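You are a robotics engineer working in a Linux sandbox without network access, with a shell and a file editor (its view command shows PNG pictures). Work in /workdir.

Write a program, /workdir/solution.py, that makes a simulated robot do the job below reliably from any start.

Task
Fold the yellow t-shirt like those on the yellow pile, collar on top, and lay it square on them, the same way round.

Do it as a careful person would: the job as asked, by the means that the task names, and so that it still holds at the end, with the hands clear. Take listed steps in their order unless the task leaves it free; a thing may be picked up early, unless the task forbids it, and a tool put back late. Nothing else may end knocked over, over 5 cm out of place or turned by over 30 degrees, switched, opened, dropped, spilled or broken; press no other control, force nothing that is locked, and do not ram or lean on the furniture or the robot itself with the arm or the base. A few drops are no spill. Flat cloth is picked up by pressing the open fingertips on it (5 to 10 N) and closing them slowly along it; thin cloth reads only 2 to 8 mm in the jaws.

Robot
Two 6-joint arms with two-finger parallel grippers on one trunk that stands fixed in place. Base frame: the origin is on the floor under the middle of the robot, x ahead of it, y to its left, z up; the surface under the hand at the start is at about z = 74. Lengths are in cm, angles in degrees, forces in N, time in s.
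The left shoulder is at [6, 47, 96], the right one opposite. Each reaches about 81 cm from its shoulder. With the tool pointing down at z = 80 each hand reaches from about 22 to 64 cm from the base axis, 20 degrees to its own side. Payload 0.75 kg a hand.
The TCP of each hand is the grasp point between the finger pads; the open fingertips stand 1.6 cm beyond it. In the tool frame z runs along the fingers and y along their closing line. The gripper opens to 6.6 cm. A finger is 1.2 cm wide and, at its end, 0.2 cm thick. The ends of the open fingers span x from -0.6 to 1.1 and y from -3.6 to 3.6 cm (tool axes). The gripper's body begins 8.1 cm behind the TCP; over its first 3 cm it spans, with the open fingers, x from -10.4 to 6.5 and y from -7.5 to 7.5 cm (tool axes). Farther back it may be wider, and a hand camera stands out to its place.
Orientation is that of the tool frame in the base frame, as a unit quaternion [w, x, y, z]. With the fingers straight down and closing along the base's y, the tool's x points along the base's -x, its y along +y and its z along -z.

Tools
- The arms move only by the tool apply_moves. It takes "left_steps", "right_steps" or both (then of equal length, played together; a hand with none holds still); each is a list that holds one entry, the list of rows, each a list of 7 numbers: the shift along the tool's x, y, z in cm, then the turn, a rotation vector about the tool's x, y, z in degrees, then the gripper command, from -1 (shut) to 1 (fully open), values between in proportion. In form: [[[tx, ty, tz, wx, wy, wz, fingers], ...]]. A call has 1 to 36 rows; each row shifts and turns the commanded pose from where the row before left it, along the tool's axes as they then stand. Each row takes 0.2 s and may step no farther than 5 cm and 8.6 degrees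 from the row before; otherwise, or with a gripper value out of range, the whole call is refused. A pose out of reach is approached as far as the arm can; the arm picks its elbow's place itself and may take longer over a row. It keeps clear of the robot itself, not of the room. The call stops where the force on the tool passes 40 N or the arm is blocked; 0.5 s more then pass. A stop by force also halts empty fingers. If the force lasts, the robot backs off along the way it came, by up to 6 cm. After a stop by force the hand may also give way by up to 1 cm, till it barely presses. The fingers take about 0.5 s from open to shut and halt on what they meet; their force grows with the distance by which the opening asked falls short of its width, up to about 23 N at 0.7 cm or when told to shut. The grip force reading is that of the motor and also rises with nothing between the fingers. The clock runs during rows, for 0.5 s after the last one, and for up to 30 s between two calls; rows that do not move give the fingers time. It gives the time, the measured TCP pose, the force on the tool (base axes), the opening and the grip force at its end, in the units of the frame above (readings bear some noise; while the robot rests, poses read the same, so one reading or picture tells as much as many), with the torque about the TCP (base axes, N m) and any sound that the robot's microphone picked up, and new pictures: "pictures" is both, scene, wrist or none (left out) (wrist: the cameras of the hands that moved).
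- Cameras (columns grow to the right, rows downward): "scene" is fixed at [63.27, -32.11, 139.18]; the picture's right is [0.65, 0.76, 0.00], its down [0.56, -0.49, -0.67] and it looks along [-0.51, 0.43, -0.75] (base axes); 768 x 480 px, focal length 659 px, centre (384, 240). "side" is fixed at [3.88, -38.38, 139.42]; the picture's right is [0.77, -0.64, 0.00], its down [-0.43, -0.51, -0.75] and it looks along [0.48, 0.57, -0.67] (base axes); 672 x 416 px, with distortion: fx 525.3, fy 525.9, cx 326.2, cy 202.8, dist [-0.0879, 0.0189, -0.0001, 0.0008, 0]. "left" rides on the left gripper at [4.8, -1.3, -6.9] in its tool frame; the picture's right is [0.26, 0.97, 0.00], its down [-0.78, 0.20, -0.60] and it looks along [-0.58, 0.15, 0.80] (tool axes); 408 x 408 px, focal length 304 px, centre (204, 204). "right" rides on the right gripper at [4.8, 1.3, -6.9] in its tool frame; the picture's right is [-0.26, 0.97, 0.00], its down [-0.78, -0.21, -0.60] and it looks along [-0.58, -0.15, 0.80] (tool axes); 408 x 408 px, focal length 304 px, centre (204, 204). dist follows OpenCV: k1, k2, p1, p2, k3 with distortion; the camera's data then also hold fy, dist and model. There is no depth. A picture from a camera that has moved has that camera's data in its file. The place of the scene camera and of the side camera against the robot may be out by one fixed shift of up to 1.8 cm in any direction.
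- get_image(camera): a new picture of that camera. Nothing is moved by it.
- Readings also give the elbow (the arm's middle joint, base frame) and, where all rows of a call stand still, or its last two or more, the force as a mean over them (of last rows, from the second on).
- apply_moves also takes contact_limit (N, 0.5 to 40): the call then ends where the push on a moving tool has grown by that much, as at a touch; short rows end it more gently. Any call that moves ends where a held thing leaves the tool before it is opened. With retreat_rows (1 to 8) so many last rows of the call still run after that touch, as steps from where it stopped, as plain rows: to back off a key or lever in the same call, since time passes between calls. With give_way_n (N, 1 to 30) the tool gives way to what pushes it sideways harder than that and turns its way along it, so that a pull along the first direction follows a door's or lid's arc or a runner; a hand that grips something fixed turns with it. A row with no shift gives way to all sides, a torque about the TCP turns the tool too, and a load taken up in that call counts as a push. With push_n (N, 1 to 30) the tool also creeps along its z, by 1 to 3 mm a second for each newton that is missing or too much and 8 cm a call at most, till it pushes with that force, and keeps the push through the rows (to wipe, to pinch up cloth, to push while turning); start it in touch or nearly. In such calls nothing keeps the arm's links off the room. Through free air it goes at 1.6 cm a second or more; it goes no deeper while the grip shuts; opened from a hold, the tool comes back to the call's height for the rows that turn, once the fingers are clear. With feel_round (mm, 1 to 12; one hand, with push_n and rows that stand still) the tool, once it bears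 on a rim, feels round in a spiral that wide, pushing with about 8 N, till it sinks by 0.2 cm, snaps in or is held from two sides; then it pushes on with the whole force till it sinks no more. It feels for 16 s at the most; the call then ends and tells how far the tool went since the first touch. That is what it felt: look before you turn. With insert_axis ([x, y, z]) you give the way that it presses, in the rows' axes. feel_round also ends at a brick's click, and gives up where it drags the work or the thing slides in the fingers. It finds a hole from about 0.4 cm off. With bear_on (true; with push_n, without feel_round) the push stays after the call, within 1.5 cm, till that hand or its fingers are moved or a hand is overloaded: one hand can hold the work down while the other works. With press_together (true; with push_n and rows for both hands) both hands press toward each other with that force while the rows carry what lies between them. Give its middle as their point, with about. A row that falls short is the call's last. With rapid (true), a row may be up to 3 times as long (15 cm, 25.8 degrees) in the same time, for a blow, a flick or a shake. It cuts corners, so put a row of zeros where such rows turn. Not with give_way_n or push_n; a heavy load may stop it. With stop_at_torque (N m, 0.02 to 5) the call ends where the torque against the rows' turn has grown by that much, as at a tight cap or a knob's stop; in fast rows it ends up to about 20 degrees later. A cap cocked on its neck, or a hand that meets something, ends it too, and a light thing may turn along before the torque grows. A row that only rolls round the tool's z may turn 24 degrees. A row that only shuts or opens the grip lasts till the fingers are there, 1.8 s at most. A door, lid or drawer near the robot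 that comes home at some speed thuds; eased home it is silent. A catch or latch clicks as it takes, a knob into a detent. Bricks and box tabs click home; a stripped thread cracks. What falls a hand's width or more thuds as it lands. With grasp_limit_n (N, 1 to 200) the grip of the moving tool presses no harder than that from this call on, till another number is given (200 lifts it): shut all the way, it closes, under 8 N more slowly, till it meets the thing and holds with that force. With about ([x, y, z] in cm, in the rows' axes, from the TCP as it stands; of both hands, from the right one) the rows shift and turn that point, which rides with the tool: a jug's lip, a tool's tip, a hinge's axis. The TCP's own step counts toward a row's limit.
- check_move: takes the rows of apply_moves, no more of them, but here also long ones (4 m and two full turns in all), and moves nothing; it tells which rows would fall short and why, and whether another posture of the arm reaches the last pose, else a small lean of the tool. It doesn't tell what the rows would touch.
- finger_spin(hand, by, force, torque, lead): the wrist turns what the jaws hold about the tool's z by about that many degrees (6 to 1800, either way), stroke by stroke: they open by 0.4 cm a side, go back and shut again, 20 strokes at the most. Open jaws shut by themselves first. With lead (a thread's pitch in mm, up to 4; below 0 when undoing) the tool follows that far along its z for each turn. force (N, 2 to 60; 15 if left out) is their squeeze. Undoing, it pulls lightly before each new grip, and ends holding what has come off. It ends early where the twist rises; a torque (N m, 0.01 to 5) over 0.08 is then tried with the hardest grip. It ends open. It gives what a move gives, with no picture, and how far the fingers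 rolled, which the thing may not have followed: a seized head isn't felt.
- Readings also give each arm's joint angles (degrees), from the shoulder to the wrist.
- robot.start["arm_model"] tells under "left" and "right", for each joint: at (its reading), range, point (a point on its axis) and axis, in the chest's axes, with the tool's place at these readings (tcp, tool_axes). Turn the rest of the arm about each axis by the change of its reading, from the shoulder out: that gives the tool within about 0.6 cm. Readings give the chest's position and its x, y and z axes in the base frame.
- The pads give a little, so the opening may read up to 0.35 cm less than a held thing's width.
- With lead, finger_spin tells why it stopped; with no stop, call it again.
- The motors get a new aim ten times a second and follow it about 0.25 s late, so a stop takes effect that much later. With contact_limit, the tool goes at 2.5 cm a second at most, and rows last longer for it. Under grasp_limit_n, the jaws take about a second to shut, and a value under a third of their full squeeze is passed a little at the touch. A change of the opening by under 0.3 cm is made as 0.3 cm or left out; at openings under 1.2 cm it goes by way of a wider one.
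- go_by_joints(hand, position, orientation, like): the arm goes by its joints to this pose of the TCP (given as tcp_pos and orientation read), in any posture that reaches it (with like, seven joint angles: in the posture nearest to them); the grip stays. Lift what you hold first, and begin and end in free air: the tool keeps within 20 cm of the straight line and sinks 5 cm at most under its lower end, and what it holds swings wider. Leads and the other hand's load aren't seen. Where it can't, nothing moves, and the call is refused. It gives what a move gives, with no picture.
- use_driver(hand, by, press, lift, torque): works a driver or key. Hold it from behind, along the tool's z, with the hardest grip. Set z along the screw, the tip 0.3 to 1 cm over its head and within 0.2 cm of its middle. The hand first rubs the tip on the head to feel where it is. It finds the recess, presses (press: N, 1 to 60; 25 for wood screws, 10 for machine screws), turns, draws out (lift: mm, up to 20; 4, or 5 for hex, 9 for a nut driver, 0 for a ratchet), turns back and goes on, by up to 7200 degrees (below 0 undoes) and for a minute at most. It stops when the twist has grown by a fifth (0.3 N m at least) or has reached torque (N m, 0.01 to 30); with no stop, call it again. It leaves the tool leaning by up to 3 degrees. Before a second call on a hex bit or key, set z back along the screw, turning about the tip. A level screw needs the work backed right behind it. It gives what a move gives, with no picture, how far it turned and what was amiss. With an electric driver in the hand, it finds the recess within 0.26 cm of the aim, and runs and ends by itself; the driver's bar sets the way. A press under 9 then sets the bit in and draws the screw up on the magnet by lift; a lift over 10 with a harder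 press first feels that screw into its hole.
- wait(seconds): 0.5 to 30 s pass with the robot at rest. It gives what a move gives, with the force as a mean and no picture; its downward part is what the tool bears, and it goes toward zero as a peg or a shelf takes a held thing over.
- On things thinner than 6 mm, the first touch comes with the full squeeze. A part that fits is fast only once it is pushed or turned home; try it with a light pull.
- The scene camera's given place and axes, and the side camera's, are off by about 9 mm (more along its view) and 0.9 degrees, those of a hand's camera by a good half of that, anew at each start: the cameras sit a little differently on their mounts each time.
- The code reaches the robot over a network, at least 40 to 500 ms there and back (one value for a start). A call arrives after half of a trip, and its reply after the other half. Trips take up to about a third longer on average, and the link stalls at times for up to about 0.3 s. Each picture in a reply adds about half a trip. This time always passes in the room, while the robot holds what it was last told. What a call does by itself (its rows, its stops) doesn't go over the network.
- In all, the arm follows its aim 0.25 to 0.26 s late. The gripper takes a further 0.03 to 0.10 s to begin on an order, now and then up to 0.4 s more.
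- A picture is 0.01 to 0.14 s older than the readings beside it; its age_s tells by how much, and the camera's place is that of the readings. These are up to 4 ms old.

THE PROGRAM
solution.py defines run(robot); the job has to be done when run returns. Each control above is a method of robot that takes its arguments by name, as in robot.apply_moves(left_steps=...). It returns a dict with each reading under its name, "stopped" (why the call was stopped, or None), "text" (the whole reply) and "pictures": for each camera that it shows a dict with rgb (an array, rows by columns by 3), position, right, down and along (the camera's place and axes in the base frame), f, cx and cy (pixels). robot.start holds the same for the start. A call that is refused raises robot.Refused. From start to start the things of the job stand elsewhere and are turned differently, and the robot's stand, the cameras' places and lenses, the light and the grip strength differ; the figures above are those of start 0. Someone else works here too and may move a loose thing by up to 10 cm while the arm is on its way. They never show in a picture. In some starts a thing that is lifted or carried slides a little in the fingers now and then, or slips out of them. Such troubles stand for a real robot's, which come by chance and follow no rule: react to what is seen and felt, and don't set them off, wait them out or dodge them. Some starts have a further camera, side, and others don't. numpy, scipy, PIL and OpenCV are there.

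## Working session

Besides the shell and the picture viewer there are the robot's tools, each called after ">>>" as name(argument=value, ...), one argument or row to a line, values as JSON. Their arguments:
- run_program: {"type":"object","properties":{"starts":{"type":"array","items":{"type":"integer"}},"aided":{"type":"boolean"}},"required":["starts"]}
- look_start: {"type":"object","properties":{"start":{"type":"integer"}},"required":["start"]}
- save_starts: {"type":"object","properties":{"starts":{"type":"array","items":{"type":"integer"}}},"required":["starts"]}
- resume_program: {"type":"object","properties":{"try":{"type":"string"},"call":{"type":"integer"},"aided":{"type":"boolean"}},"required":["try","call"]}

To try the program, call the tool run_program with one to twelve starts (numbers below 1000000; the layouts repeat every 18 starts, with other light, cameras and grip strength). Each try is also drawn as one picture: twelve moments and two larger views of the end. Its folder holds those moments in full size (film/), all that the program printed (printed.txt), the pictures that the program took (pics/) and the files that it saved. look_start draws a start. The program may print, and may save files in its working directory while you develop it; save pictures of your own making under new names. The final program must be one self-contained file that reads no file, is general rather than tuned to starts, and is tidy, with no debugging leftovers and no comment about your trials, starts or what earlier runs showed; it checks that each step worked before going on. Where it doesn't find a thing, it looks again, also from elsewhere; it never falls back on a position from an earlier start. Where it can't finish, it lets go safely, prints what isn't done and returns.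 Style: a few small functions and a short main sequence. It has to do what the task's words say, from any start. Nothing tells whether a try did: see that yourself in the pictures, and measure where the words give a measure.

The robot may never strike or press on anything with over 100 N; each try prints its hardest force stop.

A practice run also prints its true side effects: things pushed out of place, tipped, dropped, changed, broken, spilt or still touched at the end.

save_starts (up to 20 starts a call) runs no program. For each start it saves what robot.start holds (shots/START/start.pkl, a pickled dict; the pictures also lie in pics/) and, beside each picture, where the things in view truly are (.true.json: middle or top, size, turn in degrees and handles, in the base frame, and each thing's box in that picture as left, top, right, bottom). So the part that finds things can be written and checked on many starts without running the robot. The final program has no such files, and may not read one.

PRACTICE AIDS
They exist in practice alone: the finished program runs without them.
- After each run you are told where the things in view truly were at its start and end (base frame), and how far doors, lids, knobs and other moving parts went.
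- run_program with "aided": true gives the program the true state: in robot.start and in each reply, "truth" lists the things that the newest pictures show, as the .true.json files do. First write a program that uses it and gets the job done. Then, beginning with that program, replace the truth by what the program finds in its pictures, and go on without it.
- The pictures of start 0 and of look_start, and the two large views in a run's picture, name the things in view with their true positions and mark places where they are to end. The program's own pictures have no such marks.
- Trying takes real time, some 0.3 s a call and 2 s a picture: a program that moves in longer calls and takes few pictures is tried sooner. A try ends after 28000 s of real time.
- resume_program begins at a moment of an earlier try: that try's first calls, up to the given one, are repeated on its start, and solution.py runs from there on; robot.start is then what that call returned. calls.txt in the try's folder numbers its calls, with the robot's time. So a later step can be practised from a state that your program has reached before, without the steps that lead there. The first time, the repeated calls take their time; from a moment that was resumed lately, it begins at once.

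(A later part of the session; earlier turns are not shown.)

```bash
cd /workdir; ls runs | tail -5; wc dev/main.py; cat dev/main.py | head -420
```

```text
024_start16
024_start17
024_start2
024_start3
024_start4
  942  5621 45037 dev/main.py
"""Fold the yellow t-shirt and lay it on the yellow pile.

Points and directions on the table are complex numbers, x + iy. A hand's pose is an array:
fingertip x, y, z, then yaw, tilt (along the closing line), lean (across it) and grip command.
"""
import re
from contextlib import contextmanager, suppress

import cv2
import numpy as np
from scipy.ndimage import map_coordinates
from scipy.optimize import least_squares
from scipy.spatial.transform import Rotation as Rot
from scipy.stats import theilslopes

HANDS = ("left", "right")
SIDE = {"left": 1, "right": -1}
SHOULDER = {"left": 6 + 47j, "right": 6 - 47j}
X, Y, Z, YAW, TILT, LEAN, GRIP = range(7)
DOWN = Rot.from_euler("y", 180, degrees=True)
TIP, WRIST = 1.6, 21.6  # the fingertip beyond the TCP and the wrist behind the fingertip
SHOULDER_Z, LINK, REACH = 96, 30.3, 58.5  # the wrist keeps within REACH of the shoulder
TABLE = 74.0
PILE_TOP, PILE_LENGTH, PILE_WIDTH = 78.2, 22.9, 18.9
LOOK = {"left": (28, 24, 115, -92, 11, -8, 1), "right": (28, -24, 115, 92, -11, -8, 1),
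        "pile": (29, -44, 116, 92, -11, -14, 1)}
CELL = 0.25
GRID = np.arange(10, 92, CELL)[None, :] + 1j * np.arange(-78, 46, CELL)[:, None]


class Trouble(Exception):
    """A step did not work."""


def tries(failure, count=3):
    """A few goes at a step, which is to leave the loop once it has worked."""
    yield from range(count)
    raise Trouble(failure)


def unit(degrees):
    return np.exp(1j * np.radians(degrees))


def angle(direction):
    return np.angle(direction, deg=True)


# ---------------------------------------------------------------- moving

def pose(at, z, yaw, tilt=0, lean=0, grip=1):
    return np.array([at.real, at.imag, z, yaw, tilt, lean, grip], float)


def change(p, by=0j, **values):
    q = p + [by.real, by.imag, 0, 0, 0, 0, 0]
    for name, value in values.items():
        q[("x", "y", "z", "yaw", "tilt", "lean", "grip").index(name)] = value
    return q


def rotation(p):
    return Rot.from_euler("ZXY", [p[YAW], p[TILT], -p[LEAN]], degrees=True) * DOWN


def posed(tip, turn, like):
    """The pose with this fingertip and rotation; its grip and its whole turns of yaw are those of another."""
    yaw, tilt, lean = (turn * DOWN.inv()).as_euler("ZXY", degrees=True)
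    return np.array([*tip, like[YAW] + (yaw - like[YAW] + 180) % 360 - 180, tilt, -lean, like[GRIP]])


def behind(p, distance):
    return p[:3] - rotation(p).apply([0, 0, distance])


def wrist(hand, p):
    """The wrist's place, from the shoulder."""
    return behind(p, WRIST) - [SHOULDER[hand].real, SHOULDER[hand].imag, SHOULDER_Z]


def stretch(hand, p):
    """How far the arm has to reach for a pose; a low wrist, which strains the shoulder, counts as farther."""
    place = wrist(hand, p)
    return np.linalg.norm(place) + max(0, -place[Z] - 1) * 0.5


def wrist_axes(hand, p):
    """The axes of the arm's last three joints."""
    place, tool = wrist(hand, p), rotation(p).apply([0, 0, 1])
    below = np.cross(place, np.cross(place, [0, 0, 1]))
    forearm = place / 2 + below / np.linalg.norm(below) * np.sqrt(max(0, LINK ** 2 - place @ place / 4))
    axes = np.array([forearm, np.cross(forearm, tool), tool])
    return axes / np.linalg.norm(axes, axis=1, keepdims=True)


def within_reach(hand, p, reach=REACH):
    """The pose, leaning by no more than the arm needs to get there."""
    for slant in (2, -2):
        while reach < stretch(hand, p) > stretch(hand, q := change(p, lean=np.clip(p[LEAN] + slant, -44, 44))):
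            p = q
    return p


def eased(hand, p):
    """The pose, with the wrist drawn toward the shoulder if the arm is too short for it."""
    way = unit(angle(wrist(hand, p) @ [1, 1j, 0]) - p[YAW])
    slant = np.array([0, 0, 0, 0, way.imag, way.real, 0])
    while REACH + 0.8 < stretch(hand, p) > stretch(hand, p + slant):
        p = p + slant
    return p


def in_rows(starts, ways, step, grip_step):
    """The hands' ways in equally many rows, none of them too long."""
    path = {hand: [starts[hand]] for hand in ways}
    for goals in zip(*ways.values()):
        gaps = [goal - path[hand][-1] for hand, goal in zip(ways, goals)]
        count = max(max(np.linalg.norm(g[:3]) / step, np.linalg.norm(g[3:6]) / 6.5, abs(g[GRIP]) / grip_step, 1)
                    for g in gaps)
        for hand, goal in zip(ways, goals):
            path[hand] += list(np.linspace(path[hand][-1], goal, int(np.ceil(count - 1e-6)) + 1)[1:])
    return {hand: poses[1:] for hand, poses in path.items()}


def row(p, q):
    """The robot's row from one pose to the next."""
    back = rotation(p).inv()
    return [*back.apply(behind(q, TIP) - behind(p, TIP)).tolist(),
            *(back * rotation(q)).as_rotvec(degrees=True).tolist(), float(np.clip(q[GRIP], -1, 1))]


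def easy_yaw(hand, yaw):
    """Of the two yaws with this closing line, the one that is easier on the wrist."""
    easy = -55 * SIDE[hand]
    return easy + (yaw - easy + 90) % 180 - 90


class Arms:
    """Moves the hands through poses and keeps track of where they are commanded to be."""

    def __init__(self, robot):
        self.robot, self.reply = robot, robot.start
        self.aim = {hand: self.reading(hand, pose(0j, 0, 0)) for hand in HANDS}
        self.wrist_offsets = {hand: np.zeros(3) for hand in HANDS}
        self.holding = {}

    def reading(self, hand, like):
        turn = Rot.from_quat(np.roll(self.reply[hand + "_orientation"], -1))
        return posed(self.reply[hand + "_tcp_pos"] + turn.apply([0, 0, TIP]), turn, like)

    def width(self, hand):
        return self.reply[hand + "_grip_width"]

    def trued(self, hand, p):
        """The pose to ask for so that the hand truly stands as wanted, though its wrist joints read wrong."""
        error = Rot.from_rotvec(self.wrist_offsets[hand] @ wrist_axes(hand, p), degrees=True)
        return posed(p[:3], error.inv() * rotation(p), p)

    def go(self, ways, step=4.0, grip_step=0.7, hold=0, **options):
        """Take each hand through its list of poses, all in step, and hold for some rows."""
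        path = in_rows(self.aim, ways, step, grip_step)
        if "push_n" not in options:
            path = {hand: [eased(hand, p) for p in poses] for hand, poses in path.items()}
        path = {hand: poses + poses[-1:] * hold for hand, poses in path.items()}
        for _ in tries("an arm cannot follow its way", 8):
            path = in_rows(self.aim, path, step, grip_step)
            done = self.send({hand: poses[:36] for hand, poses in path.items()}, options)
            path = {hand: poses[done:] for hand, poses in path.items()}
            if not any(path.values()):
                return

    def send(self, path, options):
        """One call of the robot. Gives the number of rows that are done with."""
        steps = {hand + "_steps": [[row(p, q) for p, q in zip([self.aim[hand]] + poses, poses)]]
                 for hand, poses in path.items()}
        try:
            self.reply = self.robot.apply_moves(**steps, **options)
        except self.robot.Refused as refusal:
            raise Trouble(refusal) from None
        short = re.search(r"hand out of reach.*?row (\d+).*?short by ([\d.]+) cm", self.reply["text"])
        for hand, poses in path.items():
            astray = self.reply["stopped"] or short or "push_n" in options
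            last = poses[min(int(short[1]), len(poses)) - 1] if short else poses[-1]
            self.aim[hand] = self.reading(hand, last) if astray else last
        if self.reply["stopped"] or short and float(short[2]) > 2:
            raise Trouble(self.reply["stopped"] or "a pose is out of reach")
        return int(short[1]) if short else 36

    def follow(self, ways, **options):
        self.go({hand: [self.trued(hand, p) for p in way] for hand, way in ways.items()}, **options)

    def rise(self, hands=HANDS, z=88):
        self.go({hand: [change(self.aim[hand], z=max(z, self.aim[hand][Z]))] for hand in hands})

    def hover(self, spots, height=12):
        """Come down from above to just over the spots."""
        self.follow({hand: [change(p, z=p[Z] + height), change(p, z=p[Z] + 4)] for hand, p in spots.items()})
        self.follow({hand: [change(p, z=p[Z] + 0.6)] for hand, p in spots.items()}, step=1.2, hold=1)

    def shut_on(self, hands, press):
        """Press down and shut the fingers. Cloth that shifts between them ends a call early."""
        self.go({hand: [self.aim[hand]] for hand in hands}, hold=5, push_n=press)
        for _ in range(4):
            with suppress(Trouble):
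                return self.go({hand: [self.aim[hand]] * 2 + [change(self.aim[hand], grip=-1)] for hand in hands},
                               grip_step=0.2, hold=1, push_n=press)
            for hand in hands:
                self.aim[hand][GRIP] = self.width(hand) / 3.3 - 1.1

    def pinch(self, spots, least, press=7, creep=0):
        """Press the open fingertips on the cloth and close them along it, till each hand holds enough layers.

        A hand that gets too little tries again, nearer to the other by creep. Gives the spots that are held.
        """
        spots = {hand: within_reach(hand, p, REACH - 2 + stretch(hand, p) - stretch(hand, self.trued(hand, p)))
                 for hand, p in spots.items()}
        inward = unit(angle((spots["right"] - spots["left"])[:2] @ [1, 1j]))
        self.hover(spots)
        self.holding = spots
        self.shut_on(spots, press)
        for tilt in (0, 2.5, -2.5):
            if not (weak := [hand for hand in HANDS if not least <= self.width(hand) < 1.5]):
                break
            self.go({hand: [change(self.aim[hand], z=self.aim[hand][Z] + z, grip=grip) for z, grip in ((0.5, -1), (1.6, -0.2))]
                     for hand in weak})
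            spots.update({hand: change(spots[hand], creep * SIDE[hand] * inward) for hand in weak})
            self.hover({hand: change(spots[hand], tilt=spots[hand][TILT] + tilt, grip=spots[hand][GRIP] + 0.3)
                        for hand in weak}, 4)
            self.shut_on(weak, press + 2)
        if min(map(self.width, HANDS)) < 0.1:
            raise Trouble("a hand gets no hold of the cloth")
        return spots

    def release(self, ways):
        self.follow(ways, step=2.5)
        self.holding = {}

    def let_go(self):
        """Put down what the hands hold where they took it up, and take them clear."""
        with suppress(Trouble):
            if self.holding:
                self.follow({hand: [change(p, z=p[Z] + 1.5, grip=-1)] for hand, p in self.holding.items()}, step=2)
        self.holding = {}
        with suppress(Trouble):
            self.go({hand: [change(self.aim[hand], grip=max(0, self.aim[hand][GRIP]))] for hand in HANDS})
        with suppress(Trouble):
            self.rise()

    @contextmanager
    def guard(self):
        """If a move goes wrong, let go, so that the step can look at what came of it."""
        try:
            yield
        except Trouble as trouble:
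            print("A move was cut short:", trouble)
            self.let_go()


# ---------------------------------------------------------------- seeing


def grow(mask, cells):
    return cv2.dilate(mask.astype(np.uint8), cv2.getStructuringElement(cv2.MORPH_ELLIPSE, (2 * cells + 1,) * 2)) > 0


def sample(image, at):
    return map_coordinates(image, [at.imag, at.real], float, order=1, mode="nearest")


def distance_field(mask):
    """Distance to the mask's edge in cells, below zero inside."""
    inside = mask.astype(np.uint8)
    field = cv2.distanceTransform(1 - inside, cv2.DIST_L2, 5) - cv2.distanceTransform(inside, cv2.DIST_L2, 5)
    return cv2.GaussianBlur(field - 0.5 * np.sign(field), (0, 0), 1)


def on_grid(image, at):
    return sample(image, (at - GRID[0, 0]) / CELL)


def contours(mask, least):
    found = cv2.findContours(mask.astype(np.uint8), cv2.RETR_EXTERNAL, cv2.CHAIN_APPROX_NONE)[0]
    return [c for c in found if cv2.contourArea(c) > least]


def filled(shape, outlines):
    return cv2.drawContours(np.zeros(shape, np.uint8), outlines, -1, 1, -1) > 0


class View:
    """One picture of a hand's camera: where it shows yellow cloth, and where the fingers hide the table."""

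    def __init__(self, picture, error):
        self.picture, self.error = picture, error
        self.centre = picture["cx"] + 1j * picture["cy"] - (0.5 + 0.5j)
        self.rgb = cv2.GaussianBlur(picture["rgb"].astype(np.float32), (0, 0), 0.8)
        r, g, b = self.rgb.transpose(2, 0, 1)
        tone = (np.minimum(r, g) - b) / (np.minimum(r, g) + 6) * (g > 0.55 * r) * (g < 1.15 * r)
        level, light = (np.median(a[tone > 0.5]) if (tone > 0.5).any() else 1 for a in (tone, r))
        self.hue = g / (r + 6)
        yellow = (tone > 0.6 * level) & (r > 0.2 * light)
        dark = (self.rgb.max(2) < 0.42 * light) & ~yellow
        labels = cv2.connectedComponents(cv2.morphologyEx(dark.astype(np.uint8), cv2.MORPH_OPEN, np.ones((5, 5))))[1]
        self.hidden = grow(np.isin(labels, np.r_[labels[:, 0], labels[:, -1], labels[-1]]) & (labels > 0), 4)
        self.hidden |= np.pad(np.zeros(np.subtract(r.shape, 6), bool), 3, constant_values=True)
        self.blobs = contours(~grow(~grow(yellow, 2), 2), 500)
        self.yellow = filled(r.shape, self.blobs)

    def camera(self):
        axes = [self.picture[name] for name in ("right", "down", "along")]
        return self.picture["position"] + self.error[:3], Rot.from_rotvec(self.error[3:], degrees=True).apply(axes)

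    def pixel(self, at, z):
        place, axes = self.camera()
        q = (np.stack([at.real, at.imag, np.full(at.shape, z)], -1) - place) @ axes.T
        return self.centre + self.picture["f"] * (q[..., 0] + 1j * q[..., 1]) / np.maximum(q[..., 2], 1)

    def point(self, pixel, z):
        place, axes = self.camera()
        q = (pixel - self.centre) / self.picture["f"]
        ray = np.c_[q.real, q.imag, np.ones(len(q))] @ axes
        return (place + ray * ((z - place[2]) / np.minimum(ray[:, 2:], -0.05)))[:, :2] @ [1, 1j]


def swung(error, degrees):
    """A camera's errors of place and direction, once its arm has swung about the shoulder."""
    return Rot.from_euler("z", degrees, degrees=True).apply(error.reshape(2, 3)).ravel()


def calibrate(views, z=TABLE + 0.3):
    """Correct the cameras until they agree on the outline of the flat shirt. Gives what is left, in pixels."""
    if not all(view.blobs for view in views):
        return np.inf
    blobs = [max(view.blobs, key=cv2.contourArea) for view in views]
    fields = [distance_field(filled(view.yellow.shape, [blob])) for view, blob in zip(views, blobs)]
    edges = []
    for view, blob, field in zip(views, blobs, fields):
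        edge = blob[::2, 0] @ [1, 1j]
        edge = edge[sample(view.hidden, edge) == 0]
        normal = sample(np.gradient(field, axis=1), edge) + 1j * sample(np.gradient(field, axis=0), edge)
        edges.append(edge - normal * sample(field, edge))
    pairs = [(a, b) for a in range(len(views)) for b in range(len(views)) if a != b]

    def across(errors, images):
        for view, error in zip(views, errors.reshape(-1, 6)):
            view.error = error
        return np.concatenate([sample(images[b], views[b].pixel(views[a].point(edges[a], z), z)) for a, b in pairs])

    def misfit(errors, seen, soft):
        gaps = across(errors, fields)[seen] / soft
        return np.r_[0.5 * gaps / np.hypot(1, gaps / 3), errors / np.tile([0.5, 0.5, 0.5, 3, 3, 3], len(views))]

    errors = np.zeros(6 * len(views))
    for soft in (20, 10, 10, 5, 2, 1, 1):
        seen = across(errors, [view.hidden for view in views]) == 0
        errors = least_squares(misfit, errors, args=(seen, soft), max_nfev=20).x
    return np.percentile(abs(across(errors, fields)[seen]), 80)


class Shape:
    """A patch of yellow cloth as seen from above: its cells, and the points of its edge that are in plain sight."""

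    def __init__(self, outline, seen):
        self.mask = filled(GRID.shape, [outline])
        self.cells = GRID[self.mask]
        columns, rows = outline[:, 0].T
        self.edge = GRID[rows, columns][~grow(~seen, 2)[rows, columns]]
        self.area, self.middle = len(self.cells) * CELL ** 2, self.cells.mean()
        self.field = distance_field(self.mask) * CELL

    def outside(self, at):
        return on_grid(self.field, at) + CELL / 2

    def breadth(self, direction):
        return np.ptp(np.percentile((self.cells / direction).imag, (0.3, 99.7)))


def from_above(views, heights):
    """The cells that are yellow in every view that shows them, at each of these heights, and those shown at all."""
    yellow, seen = np.ones(GRID.shape, bool), np.zeros(GRID.shape, bool)
    for view in views:
        for z in heights:
            pixel = view.pixel(GRID, z)
            shown = sample(view.hidden, pixel) == 0
            yellow &= ~shown | (sample(view.yellow, pixel) > 0.5)
            seen |= shown
    return yellow & seen, seen


def shapes(views, heights):
    yellow, seen = from_above(views, heights)
    return [Shape(outline, seen) for outline in contours(grow(~grow(~yellow, 2), 2), 120 / CELL ** 2)]


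class Frame:
    """A place and a direction on the table, or arrays of them."""

    def __init__(self, origin, direction):
        self.origin, self.direction = origin, direction

    def __getitem__(self, index):
        return Frame(*(a[index] for a in np.broadcast_arrays(self.origin, self.direction)))

    def near(self, other, distance, degrees):
        return abs(self.origin - other.origin) < distance and abs(angle(self.direction / other.direction)) < degrees

    def world(self, local):
        return self.origin + self.direction * local

    def local(self, world):
        return (world - self.origin) / self.direction

    def fitted(self, points, outside, keep=lambda local: slice(None)):
        """The frame nearby in which the kept points lie on the edge of a model."""
        frame = self
        for soft in (3, 1, 0.4):
            local = frame.local(points)[keep(frame.local(points))]
            pivot = local.mean()

            def moved(x):
```

```bash
cd /workdir; sed -n 421,1100p dev/main.py
```

```text
                return Frame(frame.world(pivot + x[0] + 1j * x[1] - pivot * unit(x[2])), frame.direction * unit(x[2]))

            frame = moved(least_squares(lambda x: outside(moved(x).local(frame.world(local))), np.zeros(3),
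                                        loss="cauchy", f_scale=soft, max_nfev=30).x)
        local = frame.local(points)
        frame.misfit = np.percentile(abs(outside(local[keep(local)])), 80)
        return frame


class Pattern:
    """The flat shirt in its own frame: from the middle of the neck, real toward the hem."""

    def __init__(self, shape):
        def lopsided(x):
            axis = Frame(shape.middle + 1j * unit(x[0]) * x[1], unit(x[0]))
            return shape.outside(axis.world(axis.local(shape.edge).conj()))

        turn = min(range(0, 180, 3), key=lambda a: abs(lopsided((a, 0))).mean())
        turn, shift = least_squares(lopsided, (turn, 0.1), diff_step=1e-3, loss="cauchy", f_scale=0.5).x
        axis = Frame(shape.middle + 1j * unit(turn) * shift, unit(turn))
        local = axis.local(shape.cells)
        if local.real[abs(local.imag).argmax()] > 0:
            axis, local = Frame(axis.origin, -axis.direction), -local
        top = local.real[abs(local.imag) < 1].min()
        self.shape, self.frame = shape, Frame(axis.world(top), axis.direction)
        self.length = local.real[abs(local.imag) < 5].max() - top
        self.shoulder = local.real[abs(abs(local.imag) - PILE_WIDTH / 2) < 0.5].min() - top
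        self.half_span = abs(local.imag).max()

    def outside(self, local):
        return np.minimum(*(self.shape.outside(self.frame.world(p)) for p in (local, local.conj())))

    def locate(self, shape):
        """The frame of the flat shirt."""
        frames = [Frame(shape.middle - self.frame.local(self.shape.middle) * d, d) for d in unit(np.arange(0, 360, 5))]
        rough = min(frames, key=lambda frame: abs(self.outside(frame.local(shape.edge))).mean())
        return rough.fitted(shape.edge, self.outside)

    def locate_by_half(self, shape, frame):
        """The frame of the shirt, found by the half that still lies flat."""
        local = frame.local(shape.cells)
        rough = Frame(frame.world(local.real.max() - self.length + 1j * (local.imag.max() - self.half_span)), frame.direction)
        return rough.fitted(shape.edge, self.outside, lambda local: local.imag > -5)


class Strip:
    """The shirt with its sides folded under: a frame on its middle line at the neck, real toward the hem."""

    def __init__(self, cells, toward=-1, part=(4, 40)):
        (x, y), size, turn = cv2.minAreaRect(np.c_[cells.real, cells.imag].astype(np.float32))
        direction = unit(turn + 90 * np.argmax(size))
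        self.frame = Frame(x + 1j * y, direction * np.copysign(1, (direction / toward).real))
        for _ in range(2):
            local = self.frame.local(cells)
            along = local.real[abs(local.imag) < 1.5]
            self.length = np.ptp(along)
            stations = np.arange(part[0], min(part[1], self.length - 2))
            if len(stations) < 5:
                raise Trouble("the shirt has crumpled")
            sides = np.array([np.percentile(local.imag[abs(local.real - along.min() - u) < 0.5], (0, 100)) for u in stations])
            slope, offset = theilslopes(sides.mean(1), stations, method="joint")[:2]
            self.frame = Frame(self.frame.world(along.min() + 1j * offset), self.frame.direction * unit(angle(1 + 1j * slope)))
            self.width = np.median(np.ptp(sides, axis=1))

    def across(self, u):
        """The frame at this distance from the neck, real toward the neck."""
        return Frame(self.frame.world(u), -self.frame.direction)


def match_pile(views, guess, top, sweep=45):
    """The frame near a guess in which a box of the pile's size is yellow inside and not outside, and how well."""
    yellow, seen = from_above(views, [TABLE + 1, top - 0.3])
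    image = cv2.GaussianBlur(np.where(seen, yellow - 0.5, 0), (0, 0), 1.25 / CELL)
    normal, along = np.repeat([1, 1j, -1, -1j], 9), np.tile(np.linspace(-0.85, 0.85, 9), 4)
    edge = normal * (1 + 1j * along)
    edge = (edge.real * (PILE_LENGTH - 0.7) + 1j * edge.imag * (PILE_WIDTH - 1.2)) / 2  # its rim is rounded
    x, y, turn = (a.reshape(-1, 1) for a in np.meshgrid(*[np.linspace(-1, 1, 15)] * 3))
    for reach, sweep in ((12, sweep), (3, 15), (1, 4)):
        frames = Frame(guess.origin + reach * (x + 1j * y), guess.direction * unit(sweep * turn))
        scores = (on_grid(image, frames.world(edge - 1.5 * normal)) - on_grid(image, frames.world(edge + 1.5 * normal))).mean(1)
        guess = frames[scores.argmax(), 0]
    return guess, scores.max()


def toward_collar(view, pile):
    """The pile's frame with real toward the collar, which is the end away from the print."""
    local = np.arange(-9, 9.1, 0.2)[:, None] + 1j * np.arange(-6, 6.1, 0.2)
    pixel = view.pixel(pile.world(local), PILE_TOP)
    shown = sample(view.hidden, pixel) == 0
    hue = sample(view.hue, pixel)[shown]
    printed = np.average(local.real[shown], weights=(hue - np.median(hue)) ** 2 + 1e-9)
    return Frame(pile.origin, -pile.direction if printed > 1.5 else pile.direction)


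class Eyes:
    """Looks through the hands' cameras from fixed poses, where their errors stay the same."""

    def __init__(self, arms):
        self.arms = arms
        self.errors = {name: np.zeros(6) for name in LOOK}

    def views(self, names, swing=0, grips=(1,)):
        """Views from the named poses, swung about the shoulders. Shut fingers hide another part than open ones."""
        hands = {name: "left" if name == "left" else "right" for name in names}
        spots = {}
        for name, hand in hands.items():
            x, y, z, yaw, tilt, lean, _ = LOOK[name]
            spots[hand] = pose(SHOULDER[hand] + (x + 1j * y - SHOULDER[hand]) * unit(swing), z, yaw + swing, tilt, lean)
        self.arms.rise(spots)
        views = []
        for grip in grips:
            self.arms.go({hand: [change(p, grip=grip)] for hand, p in spots.items()}, hold=3, pictures="wrist")
            views += [View(self.arms.reply["pictures"][hand], swung(self.errors[name], swing)) for name, hand in hands.items()]
        return views

    def search(self, thing, names, swing=0, grips=(1,)):
        """Views from the usual place and then, as long as more are asked for, from beside it."""
        for attempt in tries(f"{thing} is not to be seen"):
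            yield self.views(names, swing + (0, 10, -10)[attempt], grips)

    def first_look(self):
        """Calibrate the cameras and the wrists on the flat shirt, and take its pattern."""
        for attempt in tries("no flat yellow shirt is to be seen"):
            swing = (0, 10, -10)[attempt]
            views = self.views(["pile"], swing) + self.views(HANDS, swing)
            if calibrate(views) < 4 and (found := shapes(views[1:], [TABLE + 0.3])):
                break
        self.errors = {name: swung(view.error, -swing) for name, view in zip(("pile", *HANDS), views)}
        for hand in HANDS:
            axes = wrist_axes(hand, np.array(LOOK[hand], float))
            self.arms.wrist_offsets[hand] = np.linalg.solve(axes.T, self.errors[hand][3:])
        return Pattern(max(found, key=lambda shape: shape.area))

    def cloth(self, grips=(1,)):
        for views in self.search("the shirt", HANDS, grips=grips):
            if found := [shape for shape in shapes(views, [TABLE + 0.6]) if abs(shape.middle.imag) < 25]:
                return max(found, key=lambda shape: shape.area)

    def first_pile(self):
        for views in self.search("the pile", ["pile"], -10):
            for shape in sorted(shapes(views, [TABLE + 1, PILE_TOP - 0.3]), key=lambda shape: -shape.area):
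                pile, score = match_pile(views, Frame(shape.middle, 1), PILE_TOP, 90)
                if score > 0.4 and pile.origin.imag < -20:
                    return toward_collar(views[0], pile)

    def pile(self, guess, top, grips=(1,)):
        """The pile's frame, and the views that show it."""
        swing = np.clip(angle(guess.origin - SHOULDER["right"]) - 18, -18, 0)
        names, swing = (HANDS, 0) if guess.origin.imag > -27 else (["pile"], swing)
        for views in self.search("the pile", names, swing, grips):
            pile, score = match_pile(views, guess, top)
            if score > 0.3:
                return pile, views


# ---------------------------------------------------------------- handling the shirt

def slide(arms, ways, z):
    """Press the fingertips on the cloth and slide it along the hands' ways."""
    ways = {hand: [change(p, z=z) for p in way] for hand, way in ways.items()}
    arms.hover({hand: change(way[0], z=max(z + 0.6, TABLE + 0.5)) for hand, way in ways.items()})
    arms.follow({hand: way[:1] for hand, way in ways.items()}, step=0.8, hold=1)
    arms.follow({hand: way[1:] for hand, way in ways.items()}, step=2.5, hold=1)
    arms.rise(z=TABLE + 6)


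def turn_cloth(arms, shirt, goal, spots, z):
    """Slide the cloth by two of its own points from one frame to another, keeping it taut between them."""
    middle, turn = np.mean(spots), angle(goal.direction / shirt.direction)
    shift = goal.world(middle) - shirt.world(middle)
    frames = [Frame(shirt.world(middle) + shift * t, shirt.direction * unit(turn * t)) for t in np.linspace(0, 1, 13)]
    spread = 1 + np.minimum(1, np.linspace(0, 3, 13)) * PULL / abs(spots[0] - middle)
    tracks = [np.array([f.world((spot - middle) * k) for f, k in zip(frames, spread)]) for spot in spots]
    ways = {}
    for hand, track in zip(HANDS, sorted(tracks, key=lambda track: -track.imag.mean())):
        outward = track - SHOULDER[hand]
        far = abs(outward).argmax()
        twist = turn * (np.arange(13) - far) / 12
        yaw = easy_yaw(hand, angle(outward[far]) + twist[6]) - twist[6]
        for share in (1, 0.8, 0.6, 0.4, 0.2):
            ways[hand] = [within_reach(hand, pose(at, TABLE + 0.5, yaw + share * a, grip=2 * share - 1))
                          for at, a in zip(track, twist)]
            if max(stretch(hand, p) for p in ways[hand]) < REACH + 0.8:
                break
    slide(arms, ways, z)


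PULL, SLIDE_Z, STRIP_Z, SHOVE_Z, SPREAD = 0.35, TABLE - 0.3, TABLE - 0.05, TABLE + 0.3, 1.0
SPOTS, STRIP_SPOTS, HALF, HEM_IN, TURNED_X, NECK_X, SHOVE_U = (5.5 + 8j, 37 - 8.5j), (10 + 0.5j, 36 - 1j), {-1: (6.9, 7.7), 1: (9.9, 8.3)}, 2.4, 69, 80.5, 19.5
LEANS, PINCH_LEANS = {-1: -10, 1: 28}, {-1: -10, 1: 14}
RISE = [(1.8, 6, 9), (5.5, 12.2, 19), (9.5, 16.3, 27)]
FOLD = [(14, 18.5, 32), (14, 18.5, 32), (11, 16, 32), (4, 8, 30), (0.5, 4, 24), (-1.5, 1.3, 14)]
DOCK_X, RIDE, LEAN_OUT, BACK_LEAN, PUSH_STEP, SAG = 31.8, 2, 12, 13, 1.5, 0.6
TUCK_OPENING, INSET, TENSION, HALF_PRESS, LEAST = 0.3, 1.4, 0.3, 9, 0.24
TUCK, TUCK_END, DRAG_OPENING, SPLAY, MIDDLE, END, BIAS = 9.5, -0.5, 0, 20, 20.5, -9.7, 0.7
SETTLE, TUCK_LIFT, DRAG = 5, 4.5, [(12, 11, -15), (5, 11, -10), (-3.5, 11, 0)]
SNAP = {}


def fold_side(arms, pattern, shirt, side):
    """Lift the shirt along a fold line till its side hangs free, and lay it down with the side beneath."""
    outward, along = 1j * side * shirt.direction, shirt.direction
    spots = {}
    for hand, u, v in zip(HANDS, (pattern.shoulder + 3.5, pattern.length - HEM_IN), HALF[side]):
        spots[hand] = pose(shirt.world(u + 1j * side * v), TABLE + 0.3, angle(along * SIDE[hand]), lean=PINCH_LEANS[side], grip=0)

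    def ways(points):
        def crest(hand, inward, height, tilt, grip=-1):
            return change(spots[hand], -inward * outward - 0.5 * SIDE[hand] * along, z=TABLE + height,
                          tilt=-side * SIDE[hand] * tilt, lean=LEANS[side], grip=grip)
        return {hand: [crest(hand, *point) for point in points] for hand in HANDS}

    spots = arms.pinch(spots, 0.24, creep=0.7)
    arms.follow(ways(RISE + FOLD), step=2.2, hold=1)
    arms.release(ways([(-1.5, 1.4, 14, -0.3), (-3, 4.3, 9, -0.3), (-1.5, 12, 0, 0)]))


class Crest:
    """Both hands on the strip near its two edges, on a line across it."""

    def __init__(self, arms, width, splay=0):
        self.arms, self.half, self.splay = arms, max(6.4, width / 2 - INSET), splay
        self.lean = 22.5 + 5 * max(0, 7.4 - self.half)  # keeps the hands' cameras apart

    def poses(self, frame, forward, z, tilt=0, grip=-1):
        return {hand: within_reach(hand, pose(frame.world(forward + 1j * SIDE[hand] * self.half), z,
                                              angle(frame.direction) - (90 - self.splay) * SIDE[hand], -SIDE[hand] * tilt,
                                              self.lean, grip)) for hand in HANDS}

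    def ways(self, frame, floor, points):
        poses = [self.poses(frame, forward, floor + z, *rest) for forward, z, *rest in points]
        return {hand: [both[hand] for both in poses] for hand in HANDS}

    def take(self, frame, opening):
        self.arms.pinch(self.poses(frame, 0, TABLE + 1, 0, opening), LEAST, HALF_PRESS)
        self.half += TENSION

    def follow(self, frame, floor, points, **options):
        self.arms.follow(self.ways(frame, floor, points), **options)

    def release(self, frame, floor, forward, z, tilt, away):
        self.arms.release(self.ways(frame, floor, [(forward, z + 0.1, tilt, -0.2), (forward + away, z + 3, tilt, -0.2),
                                                   (forward + away, 12, tilt, -0.2)]))


def shove(arms, strip):
    """Slide the strip lengthwise away from the robot. Its drag draws the hands together, so they spread."""
    crest, start = Crest(arms, strip.width - 2.3, SPLAY), strip.across(SHOVE_U)
    shift = NECK_X - SHOVE_U - start.origin
    shift = shift.real + 1j * np.clip(shift.imag, -2, 2)
    turn = np.clip(-angle(start.direction), -6, 6)
    poses = []
    for t in np.linspace(0, 1, 7):
        poses.append(crest.poses(Frame(start.origin + shift * t, start.direction * unit(turn * t)), 0, SHOVE_Z, 0, 1))
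        crest.half += SPREAD * (0.4 if t < 0.1 else 0.12)
    slide(arms, {hand: [both[hand] for both in poses] for hand in HANDS}, SHOVE_Z)


def tuck(arms, strip):
    """Lift the strip near its hem till the hem hangs free, and lay it down with the hem beneath."""
    line, crest = strip.across(strip.length - TUCK), Crest(arms, strip.width)
    crest.take(line, TUCK_OPENING)
    t, e = TUCK, TUCK_END
    crest.follow(line, TABLE, [(1, 4, -10), (t + 2 + e, t + TUCK_LIFT, -32)], step=2, hold=1)
    crest.follow(line, TABLE, [(t + e, t, -32), (5 + e, 0.6 * t, -25), (1.5 + e, 3.2, -15), (e, 1.8, -5)], step=2, hold=1)
    crest.release(line, TABLE, e, 1.8, -5, -0.7)


def drag_onto(arms, strip, way, pile):
    """Take the strip by its middle, roll that over the tucked end and draw it across the pile, collar trailing."""
    line, crest = strip.across(MIDDLE), Crest(arms, strip.width, SPLAY)
    pile = Frame(pile.world(1j * BIAS), pile.direction)
    crest.take(line, DRAG_OPENING)
    crest.follow(line, TABLE, [(way * (unit(a).real - 1), 1.5 + way * unit(a).imag, -15) for a in (12, 35, 60)], step=1.6)
    end = END + max(0, 21 - min(p[X] for p in crest.poses(pile, END, PILE_TOP).values()))
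    arms.holding = crest.poses(pile, end, PILE_TOP + 0.9, 14)
    crest.follow(pile, PILE_TOP, DRAG, step=1.6)
    crest.follow(pile, PILE_TOP, [(end, 2.4, 14)], step=1.4, hold=1)
    crest.release(pile, PILE_TOP, end, 2.4, 14, 0)


# ---------------------------------------------------------------- sliding the pile

class Push:
    """A push of the pile by one of its sides, along the arc from one frame to another. The frames may be arrays."""

    def __init__(self, start, end):
        self.start, self.end = start, end
        self.turn = angle(end.direction / start.direction)
        chord = (end.origin - start.origin) / start.direction / unit(self.turn / 2) + 1e-6
        self.side = unit(90 * np.round(angle(chord) / 90))
        self.chord = chord / self.side
        self.depth = np.where(abs(self.side.imag) > 0.5, PILE_WIDTH, PILE_LENGTH) / 2
        self.room = (PILE_WIDTH + PILE_LENGTH) / 2 - self.depth - 5.5
        self.offset = -(self.depth * self.chord.imag + 120 * np.radians(self.turn)) / np.maximum(self.chord.real, 4)

    def at(self, t):
        """The pile's frame, the fingertips' place and their heading after a share of the push."""
        arc = self.chord * t * np.sinc(self.turn * t / 360) / np.sinc(self.turn / 360) * unit(self.turn * t / 2)
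        pile = Frame(self.start.world(arc * self.side), self.start.direction * unit(self.turn * t))
        tips = pile.world(self.side * (1j * np.clip(self.offset, -self.room, self.room) - self.depth - 0.5))
        return pile, tips, pile.direction * self.side

    def strain(self, hand):
        """How far the push takes a hand too near the robot or too far from its shoulder."""
        strain = 0
        for t in (0, 0.5, 1):
            _, tips, heading = self.at(t)
            outward = tips - 2 * heading * (t == 0) - SHOULDER[hand]
            radial = (outward / heading).real / abs(outward)
            faults = (2 * (18.5 + 2 * heading.real - outward.real), (abs(outward) - 57 - 3 * radial) / 2,
                      radial * (radial > 0) * (33 - abs(outward)) / 4, outward.imag * SIDE[hand] - 18)
            strain = strain + sum(np.maximum(0, fault) ** 2 for fault in faults)
        return strain

    def cost(self, intrusion):
        """How awkward and how unsure the push is. The collar end is soft, and best not pushed on."""
        cost = (3 + (self.chord.real / 27) ** 4 + (self.chord.imag / 1.2) ** 2 + (self.offset / self.room) ** 4
                + (self.turn / 40) ** 4 + 10 * (self.side.real < -0.5) + np.minimum(*map(self.strain, HANDS)))
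        for pile in (self.at(0.4)[0], self.at(0.7)[0], self.end):
            cost = cost + np.maximum(0, 30.5 - pile.origin.real) ** 2 + np.maximum(0, intrusion(pile)) ** 2
        return cost

    def way(self, hand, lean, gap):
        """The hand's poses, from a gap before the pile. It leans back as far as the robot and the wall leave room."""
        t = np.r_[0, np.linspace(0, 1, int(abs(self.chord) / 1.5) + 2)]
        _, tips, heading = self.at(t)
        room = min((tips[0].real - 25) / max(heading[0].real, 0.1), (tips[0].imag + 51) / max(heading[0].imag, 0.1))
        tips[0] -= (gap - 0.8 * (room < 0)) * heading[0]
        outward = tips - SHOULDER[hand]
        radial = max(0, np.mean((outward / heading).real / abs(outward)))
        yaw, lean = angle(heading[0]) + self.turn * t, min(lean + 4 * radial, max(4, 2.7 * room))
        yaw -= 360 * np.round((yaw - angle(outward)).mean() / 360)
        if abs(yaw - angle(outward)).max() > 160:
            yaw, lean = yaw - 180 * np.sign((yaw - angle(outward)).mean()), -lean
        rise = SAG * radial ** 2 * np.minimum(1, abs(tips - tips[0]) / 4)  # an arm that stretches out sags
        return [within_reach(hand, pose(at, TABLE + 0.6 + z, a, lean=lean)) for at, z, a in zip(tips, rise, yaw)]


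def plan_push(pile, goal, slack, intrusion):
    """The first of up to four pushes that bring the pile most surely to the goal, give or take a slight turn."""
    sides, lengths, bends = (a.ravel() for a in np.meshgrid(unit(90 * np.arange(4)), np.arange(3, 32, 2.5),
                                                            np.linspace(-2.4, 2.4, 9)))
    turns = np.clip(lengths * bends, -45, 45)
    arcs = sides * lengths * unit(turns / 2)
    misses = np.linspace(-slack, slack, 5)
    via, to_go = Frame(np.full(5, goal.origin), goal.direction * unit(misses)), (misses / 8) ** 2
    x, y, azimuth = (a.ravel() for a in np.meshgrid(np.arange(32, 60, 4.5), np.arange(-55, -9, 4.5), np.arange(-40, 41, 10)))
    stages = (Frame(via[:, None].world(arcs).ravel(), (via.direction[:, None] * unit(turns)).ravel()),
              Frame(x + 1j * y, unit(azimuth)), Frame(pile.world(arcs), pile.direction * unit(turns)))

    def totals(start):
        push = Push(start, via)
        unsure = ((push.chord.real / 18) ** 2 + (push.turn / (12 + slack)) ** 2) * (via.origin == goal.origin)
        return push.cost(intrusion) + unsure + to_go

    for stage in stages:
        least = totals(stage[:, None]).min(1)
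        best = least.argsort()[:400]
        via = Frame(np.r_[via.origin, stage.origin[best]], np.r_[via.direction, stage.direction[best]])
        to_go = np.r_[to_go, least[best]]
    return Push(pile, via[totals(pile).argmin()])


def push_pile(arms, push, lean):
    """Come down beside the pile and push it with the fingertips riding lightly on the table."""
    hand = min(reversed(HANDS), key=push.strain)
    for gap in tries("the fingers find no room beside the pile", 2):
        way = push.way(hand, lean, 2.8 + 2 * gap)
        arms.hover({hand: way[0]})
        arms.go({hand: [arms.aim[hand]]}, hold=7, push_n=SETTLE)
        if arms.aim[hand][Z] < TABLE + 1.5:
            break
        arms.rise([hand])
    sunk = arms.aim[hand][Z] - way[0][Z]
    arms.follow({hand: [change(p, z=p[Z] + sunk) for p in way[1:]]}, step=PUSH_STEP, hold=1, push_n=RIDE)
    arms.go({hand: [change(arms.aim[hand], -2 * push.at(1)[2], z=max(TABLE + 2, arms.aim[hand][Z]))]})


class Pile:
    """The pile of folded shirts: where it stood, and where it was seen last."""

    def __init__(self, arms, eyes):
        self.arms, self.eyes, self.top = arms, eyes, PILE_TOP
        self.home = self.frame = eyes.first_pile()

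    def look(self, guess=None, grips=(1,)):
        self.frame, self.views = self.eyes.pile(guess or self.frame, self.top, grips)

    def slide(self, goal, slack, lean, arrived, intrusion=lambda pile: -1):
        """Push the pile and look at it, till it has arrived. It is kept from going beyond its own place."""
        blocked = False
        for count in tries("the pile does not get to its place", 9):
            if arrived(self.frame, count):
                return
            push = plan_push(self.frame, goal, slack,
                             lambda pile: np.maximum(intrusion(pile), (self.home.origin.imag - 2 - pile.origin.imag) / 2))
            slant, blocked = 0 if blocked else lean, True
            with self.arms.guard():
                push_pile(self.arms, push, slant)
                blocked = False
            self.look(push.at(0.5 if blocked else 1)[0])

    def cloth(self):
        """The yellow cells on and beside the pile, in its frame."""
        found = shapes(self.views, [TABLE + 0.6])
        return self.frame.local(np.concatenate([s.cells for s in found if abs(s.middle - self.frame.origin) < 45]))


# ---------------------------------------------------------------- the steps

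def turn_crosswise(arms, eyes, pattern):
    """Turn the shirt's collar to the left, so that each hand reaches one end of the side folds."""
    shirt = pattern.frame
    y = shirt.world(pattern.length / 2).imag
    goal = Frame(45.3 + 1j * (y + np.clip(1 - y, -4.5, 4.5) + pattern.length / 2), -1j)
    for _ in tries("the shirt does not turn crosswise"):
        with arms.guard():
            turn_cloth(arms, shirt, goal, SPOTS, SLIDE_Z)
        shirt = pattern.locate(eyes.cloth())
        if shirt.near(goal, 5, 10):
            return shirt


def fold_sides(arms, eyes, pattern, shirt):
    for side, breadth in ((-1, pattern.half_span + 13), (1, PILE_WIDTH + 4.5)):
        for _ in tries("a side does not fold under"):
            with arms.guard():
                fold_side(arms, pattern, shirt, side)
            shape = eyes.cloth()
            folded = shape.breadth(shirt.direction) < breadth
            if folded and side > 0:
                return Strip(shape.cells, shirt.direction)
            shirt = pattern.locate_by_half(shape, shirt)
            if folded:
                break


def turn_collar_away(arms, eyes, strip):
    goal = Frame(TURNED_X + 0j, unit(177))
    for _ in tries("the folded shirt does not turn"):
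        with arms.guard():
            turn_cloth(arms, strip.frame, goal, STRIP_SPOTS, STRIP_Z)
        strip = Strip(eyes.cloth((-1, 1)).cells, -1 - 1j)
        if strip.frame.near(goal, 7, 15):
            return strip


def make_room(arms, eyes, strip):
    for _ in tries("the folded shirt does not slide out"):
        with arms.guard():
            shove(arms, strip)
        strip = Strip(eyes.cloth((-1, 1)).cells, part=(15, 42))
        if strip.frame.origin.real > NECK_X - 3.5:
            return strip


def tuck_hem(arms, eyes, strip):
    length = strip.length
    for _ in tries("the hem does not tuck under"):
        with arms.guard():
            tuck(arms, strip)
        strip = Strip(eyes.cloth((-1, 1)).cells, part=(4, 26))
        if strip.length < length - TUCK / 2:
            return strip


def fetch_pile(pile, strip):
    """Slide the pile in between the robot and the shirt."""
    dock = Frame(DOCK_X + 1j * strip.frame.world(strip.length + 10).imag, (-strip.frame.direction) ** 0.5)

    def intrusion(frame):
        edge = [frame.local(strip.frame.world(strip.length - u + 0.5j * v * strip.width))
                for u, v in ((0, -1), (0, 0), (0, 1), (7, 1), (14, 1), (21, 1))]
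        overlaps = [np.minimum(PILE_LENGTH / 2 + 2.5 - abs(p.real), PILE_WIDTH / 2 + 5 - abs(p.imag)) for p in edge]
        return np.max([*overlaps, dock.local(frame.origin).imag - 1], 0)

    def arrived(frame, count):
        miss = dock.local(frame.origin)
        return frame.near(dock, 4 + 0.2 * count, 12 + count) and miss.imag > -2 and miss.real > -1.5 - 0.1 * count

    pile.slide(dock, 4, LEAN_OUT, arrived, intrusion)


def lay_on_pile(arms, pile, way):
    pile.look(grips=(-1, 1))
    for _ in tries("the shirt does not get onto the pile"):
        cells = pile.cloth()
        cells = cells[cells.real > PILE_LENGTH / 2 + 3.5]
        if len(cells) == 0 or cells.real.max() < PILE_LENGTH / 2 + MIDDLE + 3:
            raise Trouble("the shirt lies only partly on the pile")
        with arms.guard():
            drag_onto(arms, Strip(pile.frame.world(cells), part=(4, 26)), way, pile.frame)
        pile.top = PILE_TOP + 1
        pile.look(grips=(-1, 1))
        if np.percentile(pile.cloth().real, 99) < PILE_LENGTH / 2 + 6:
            return


def put_pile_back(pile):
    pile.slide(pile.home, 14, BACK_LEAN, lambda frame, count: frame.near(pile.home, 2.4 + 0.15 * count, 17 + count))


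def run(robot):
    arms = Arms(robot)
    eyes = Eyes(arms)
    try:
        pattern = eyes.first_look()
        shirt = turn_crosswise(arms, eyes, pattern)
        strip = fold_sides(arms, eyes, pattern, shirt)
        strip = turn_collar_away(arms, eyes, strip)
        strip = make_room(arms, eyes, strip)
        strip = tuck_hem(arms, eyes, strip)
        pile = Pile(arms, eyes)
        try:
            fetch_pile(pile, strip)
            lay_on_pile(arms, pile, strip.length - MIDDLE)
        finally:
            put_pile_back(pile)
    except Trouble as trouble:
        arms.let_go()
        print("Not done:", trouble)
```

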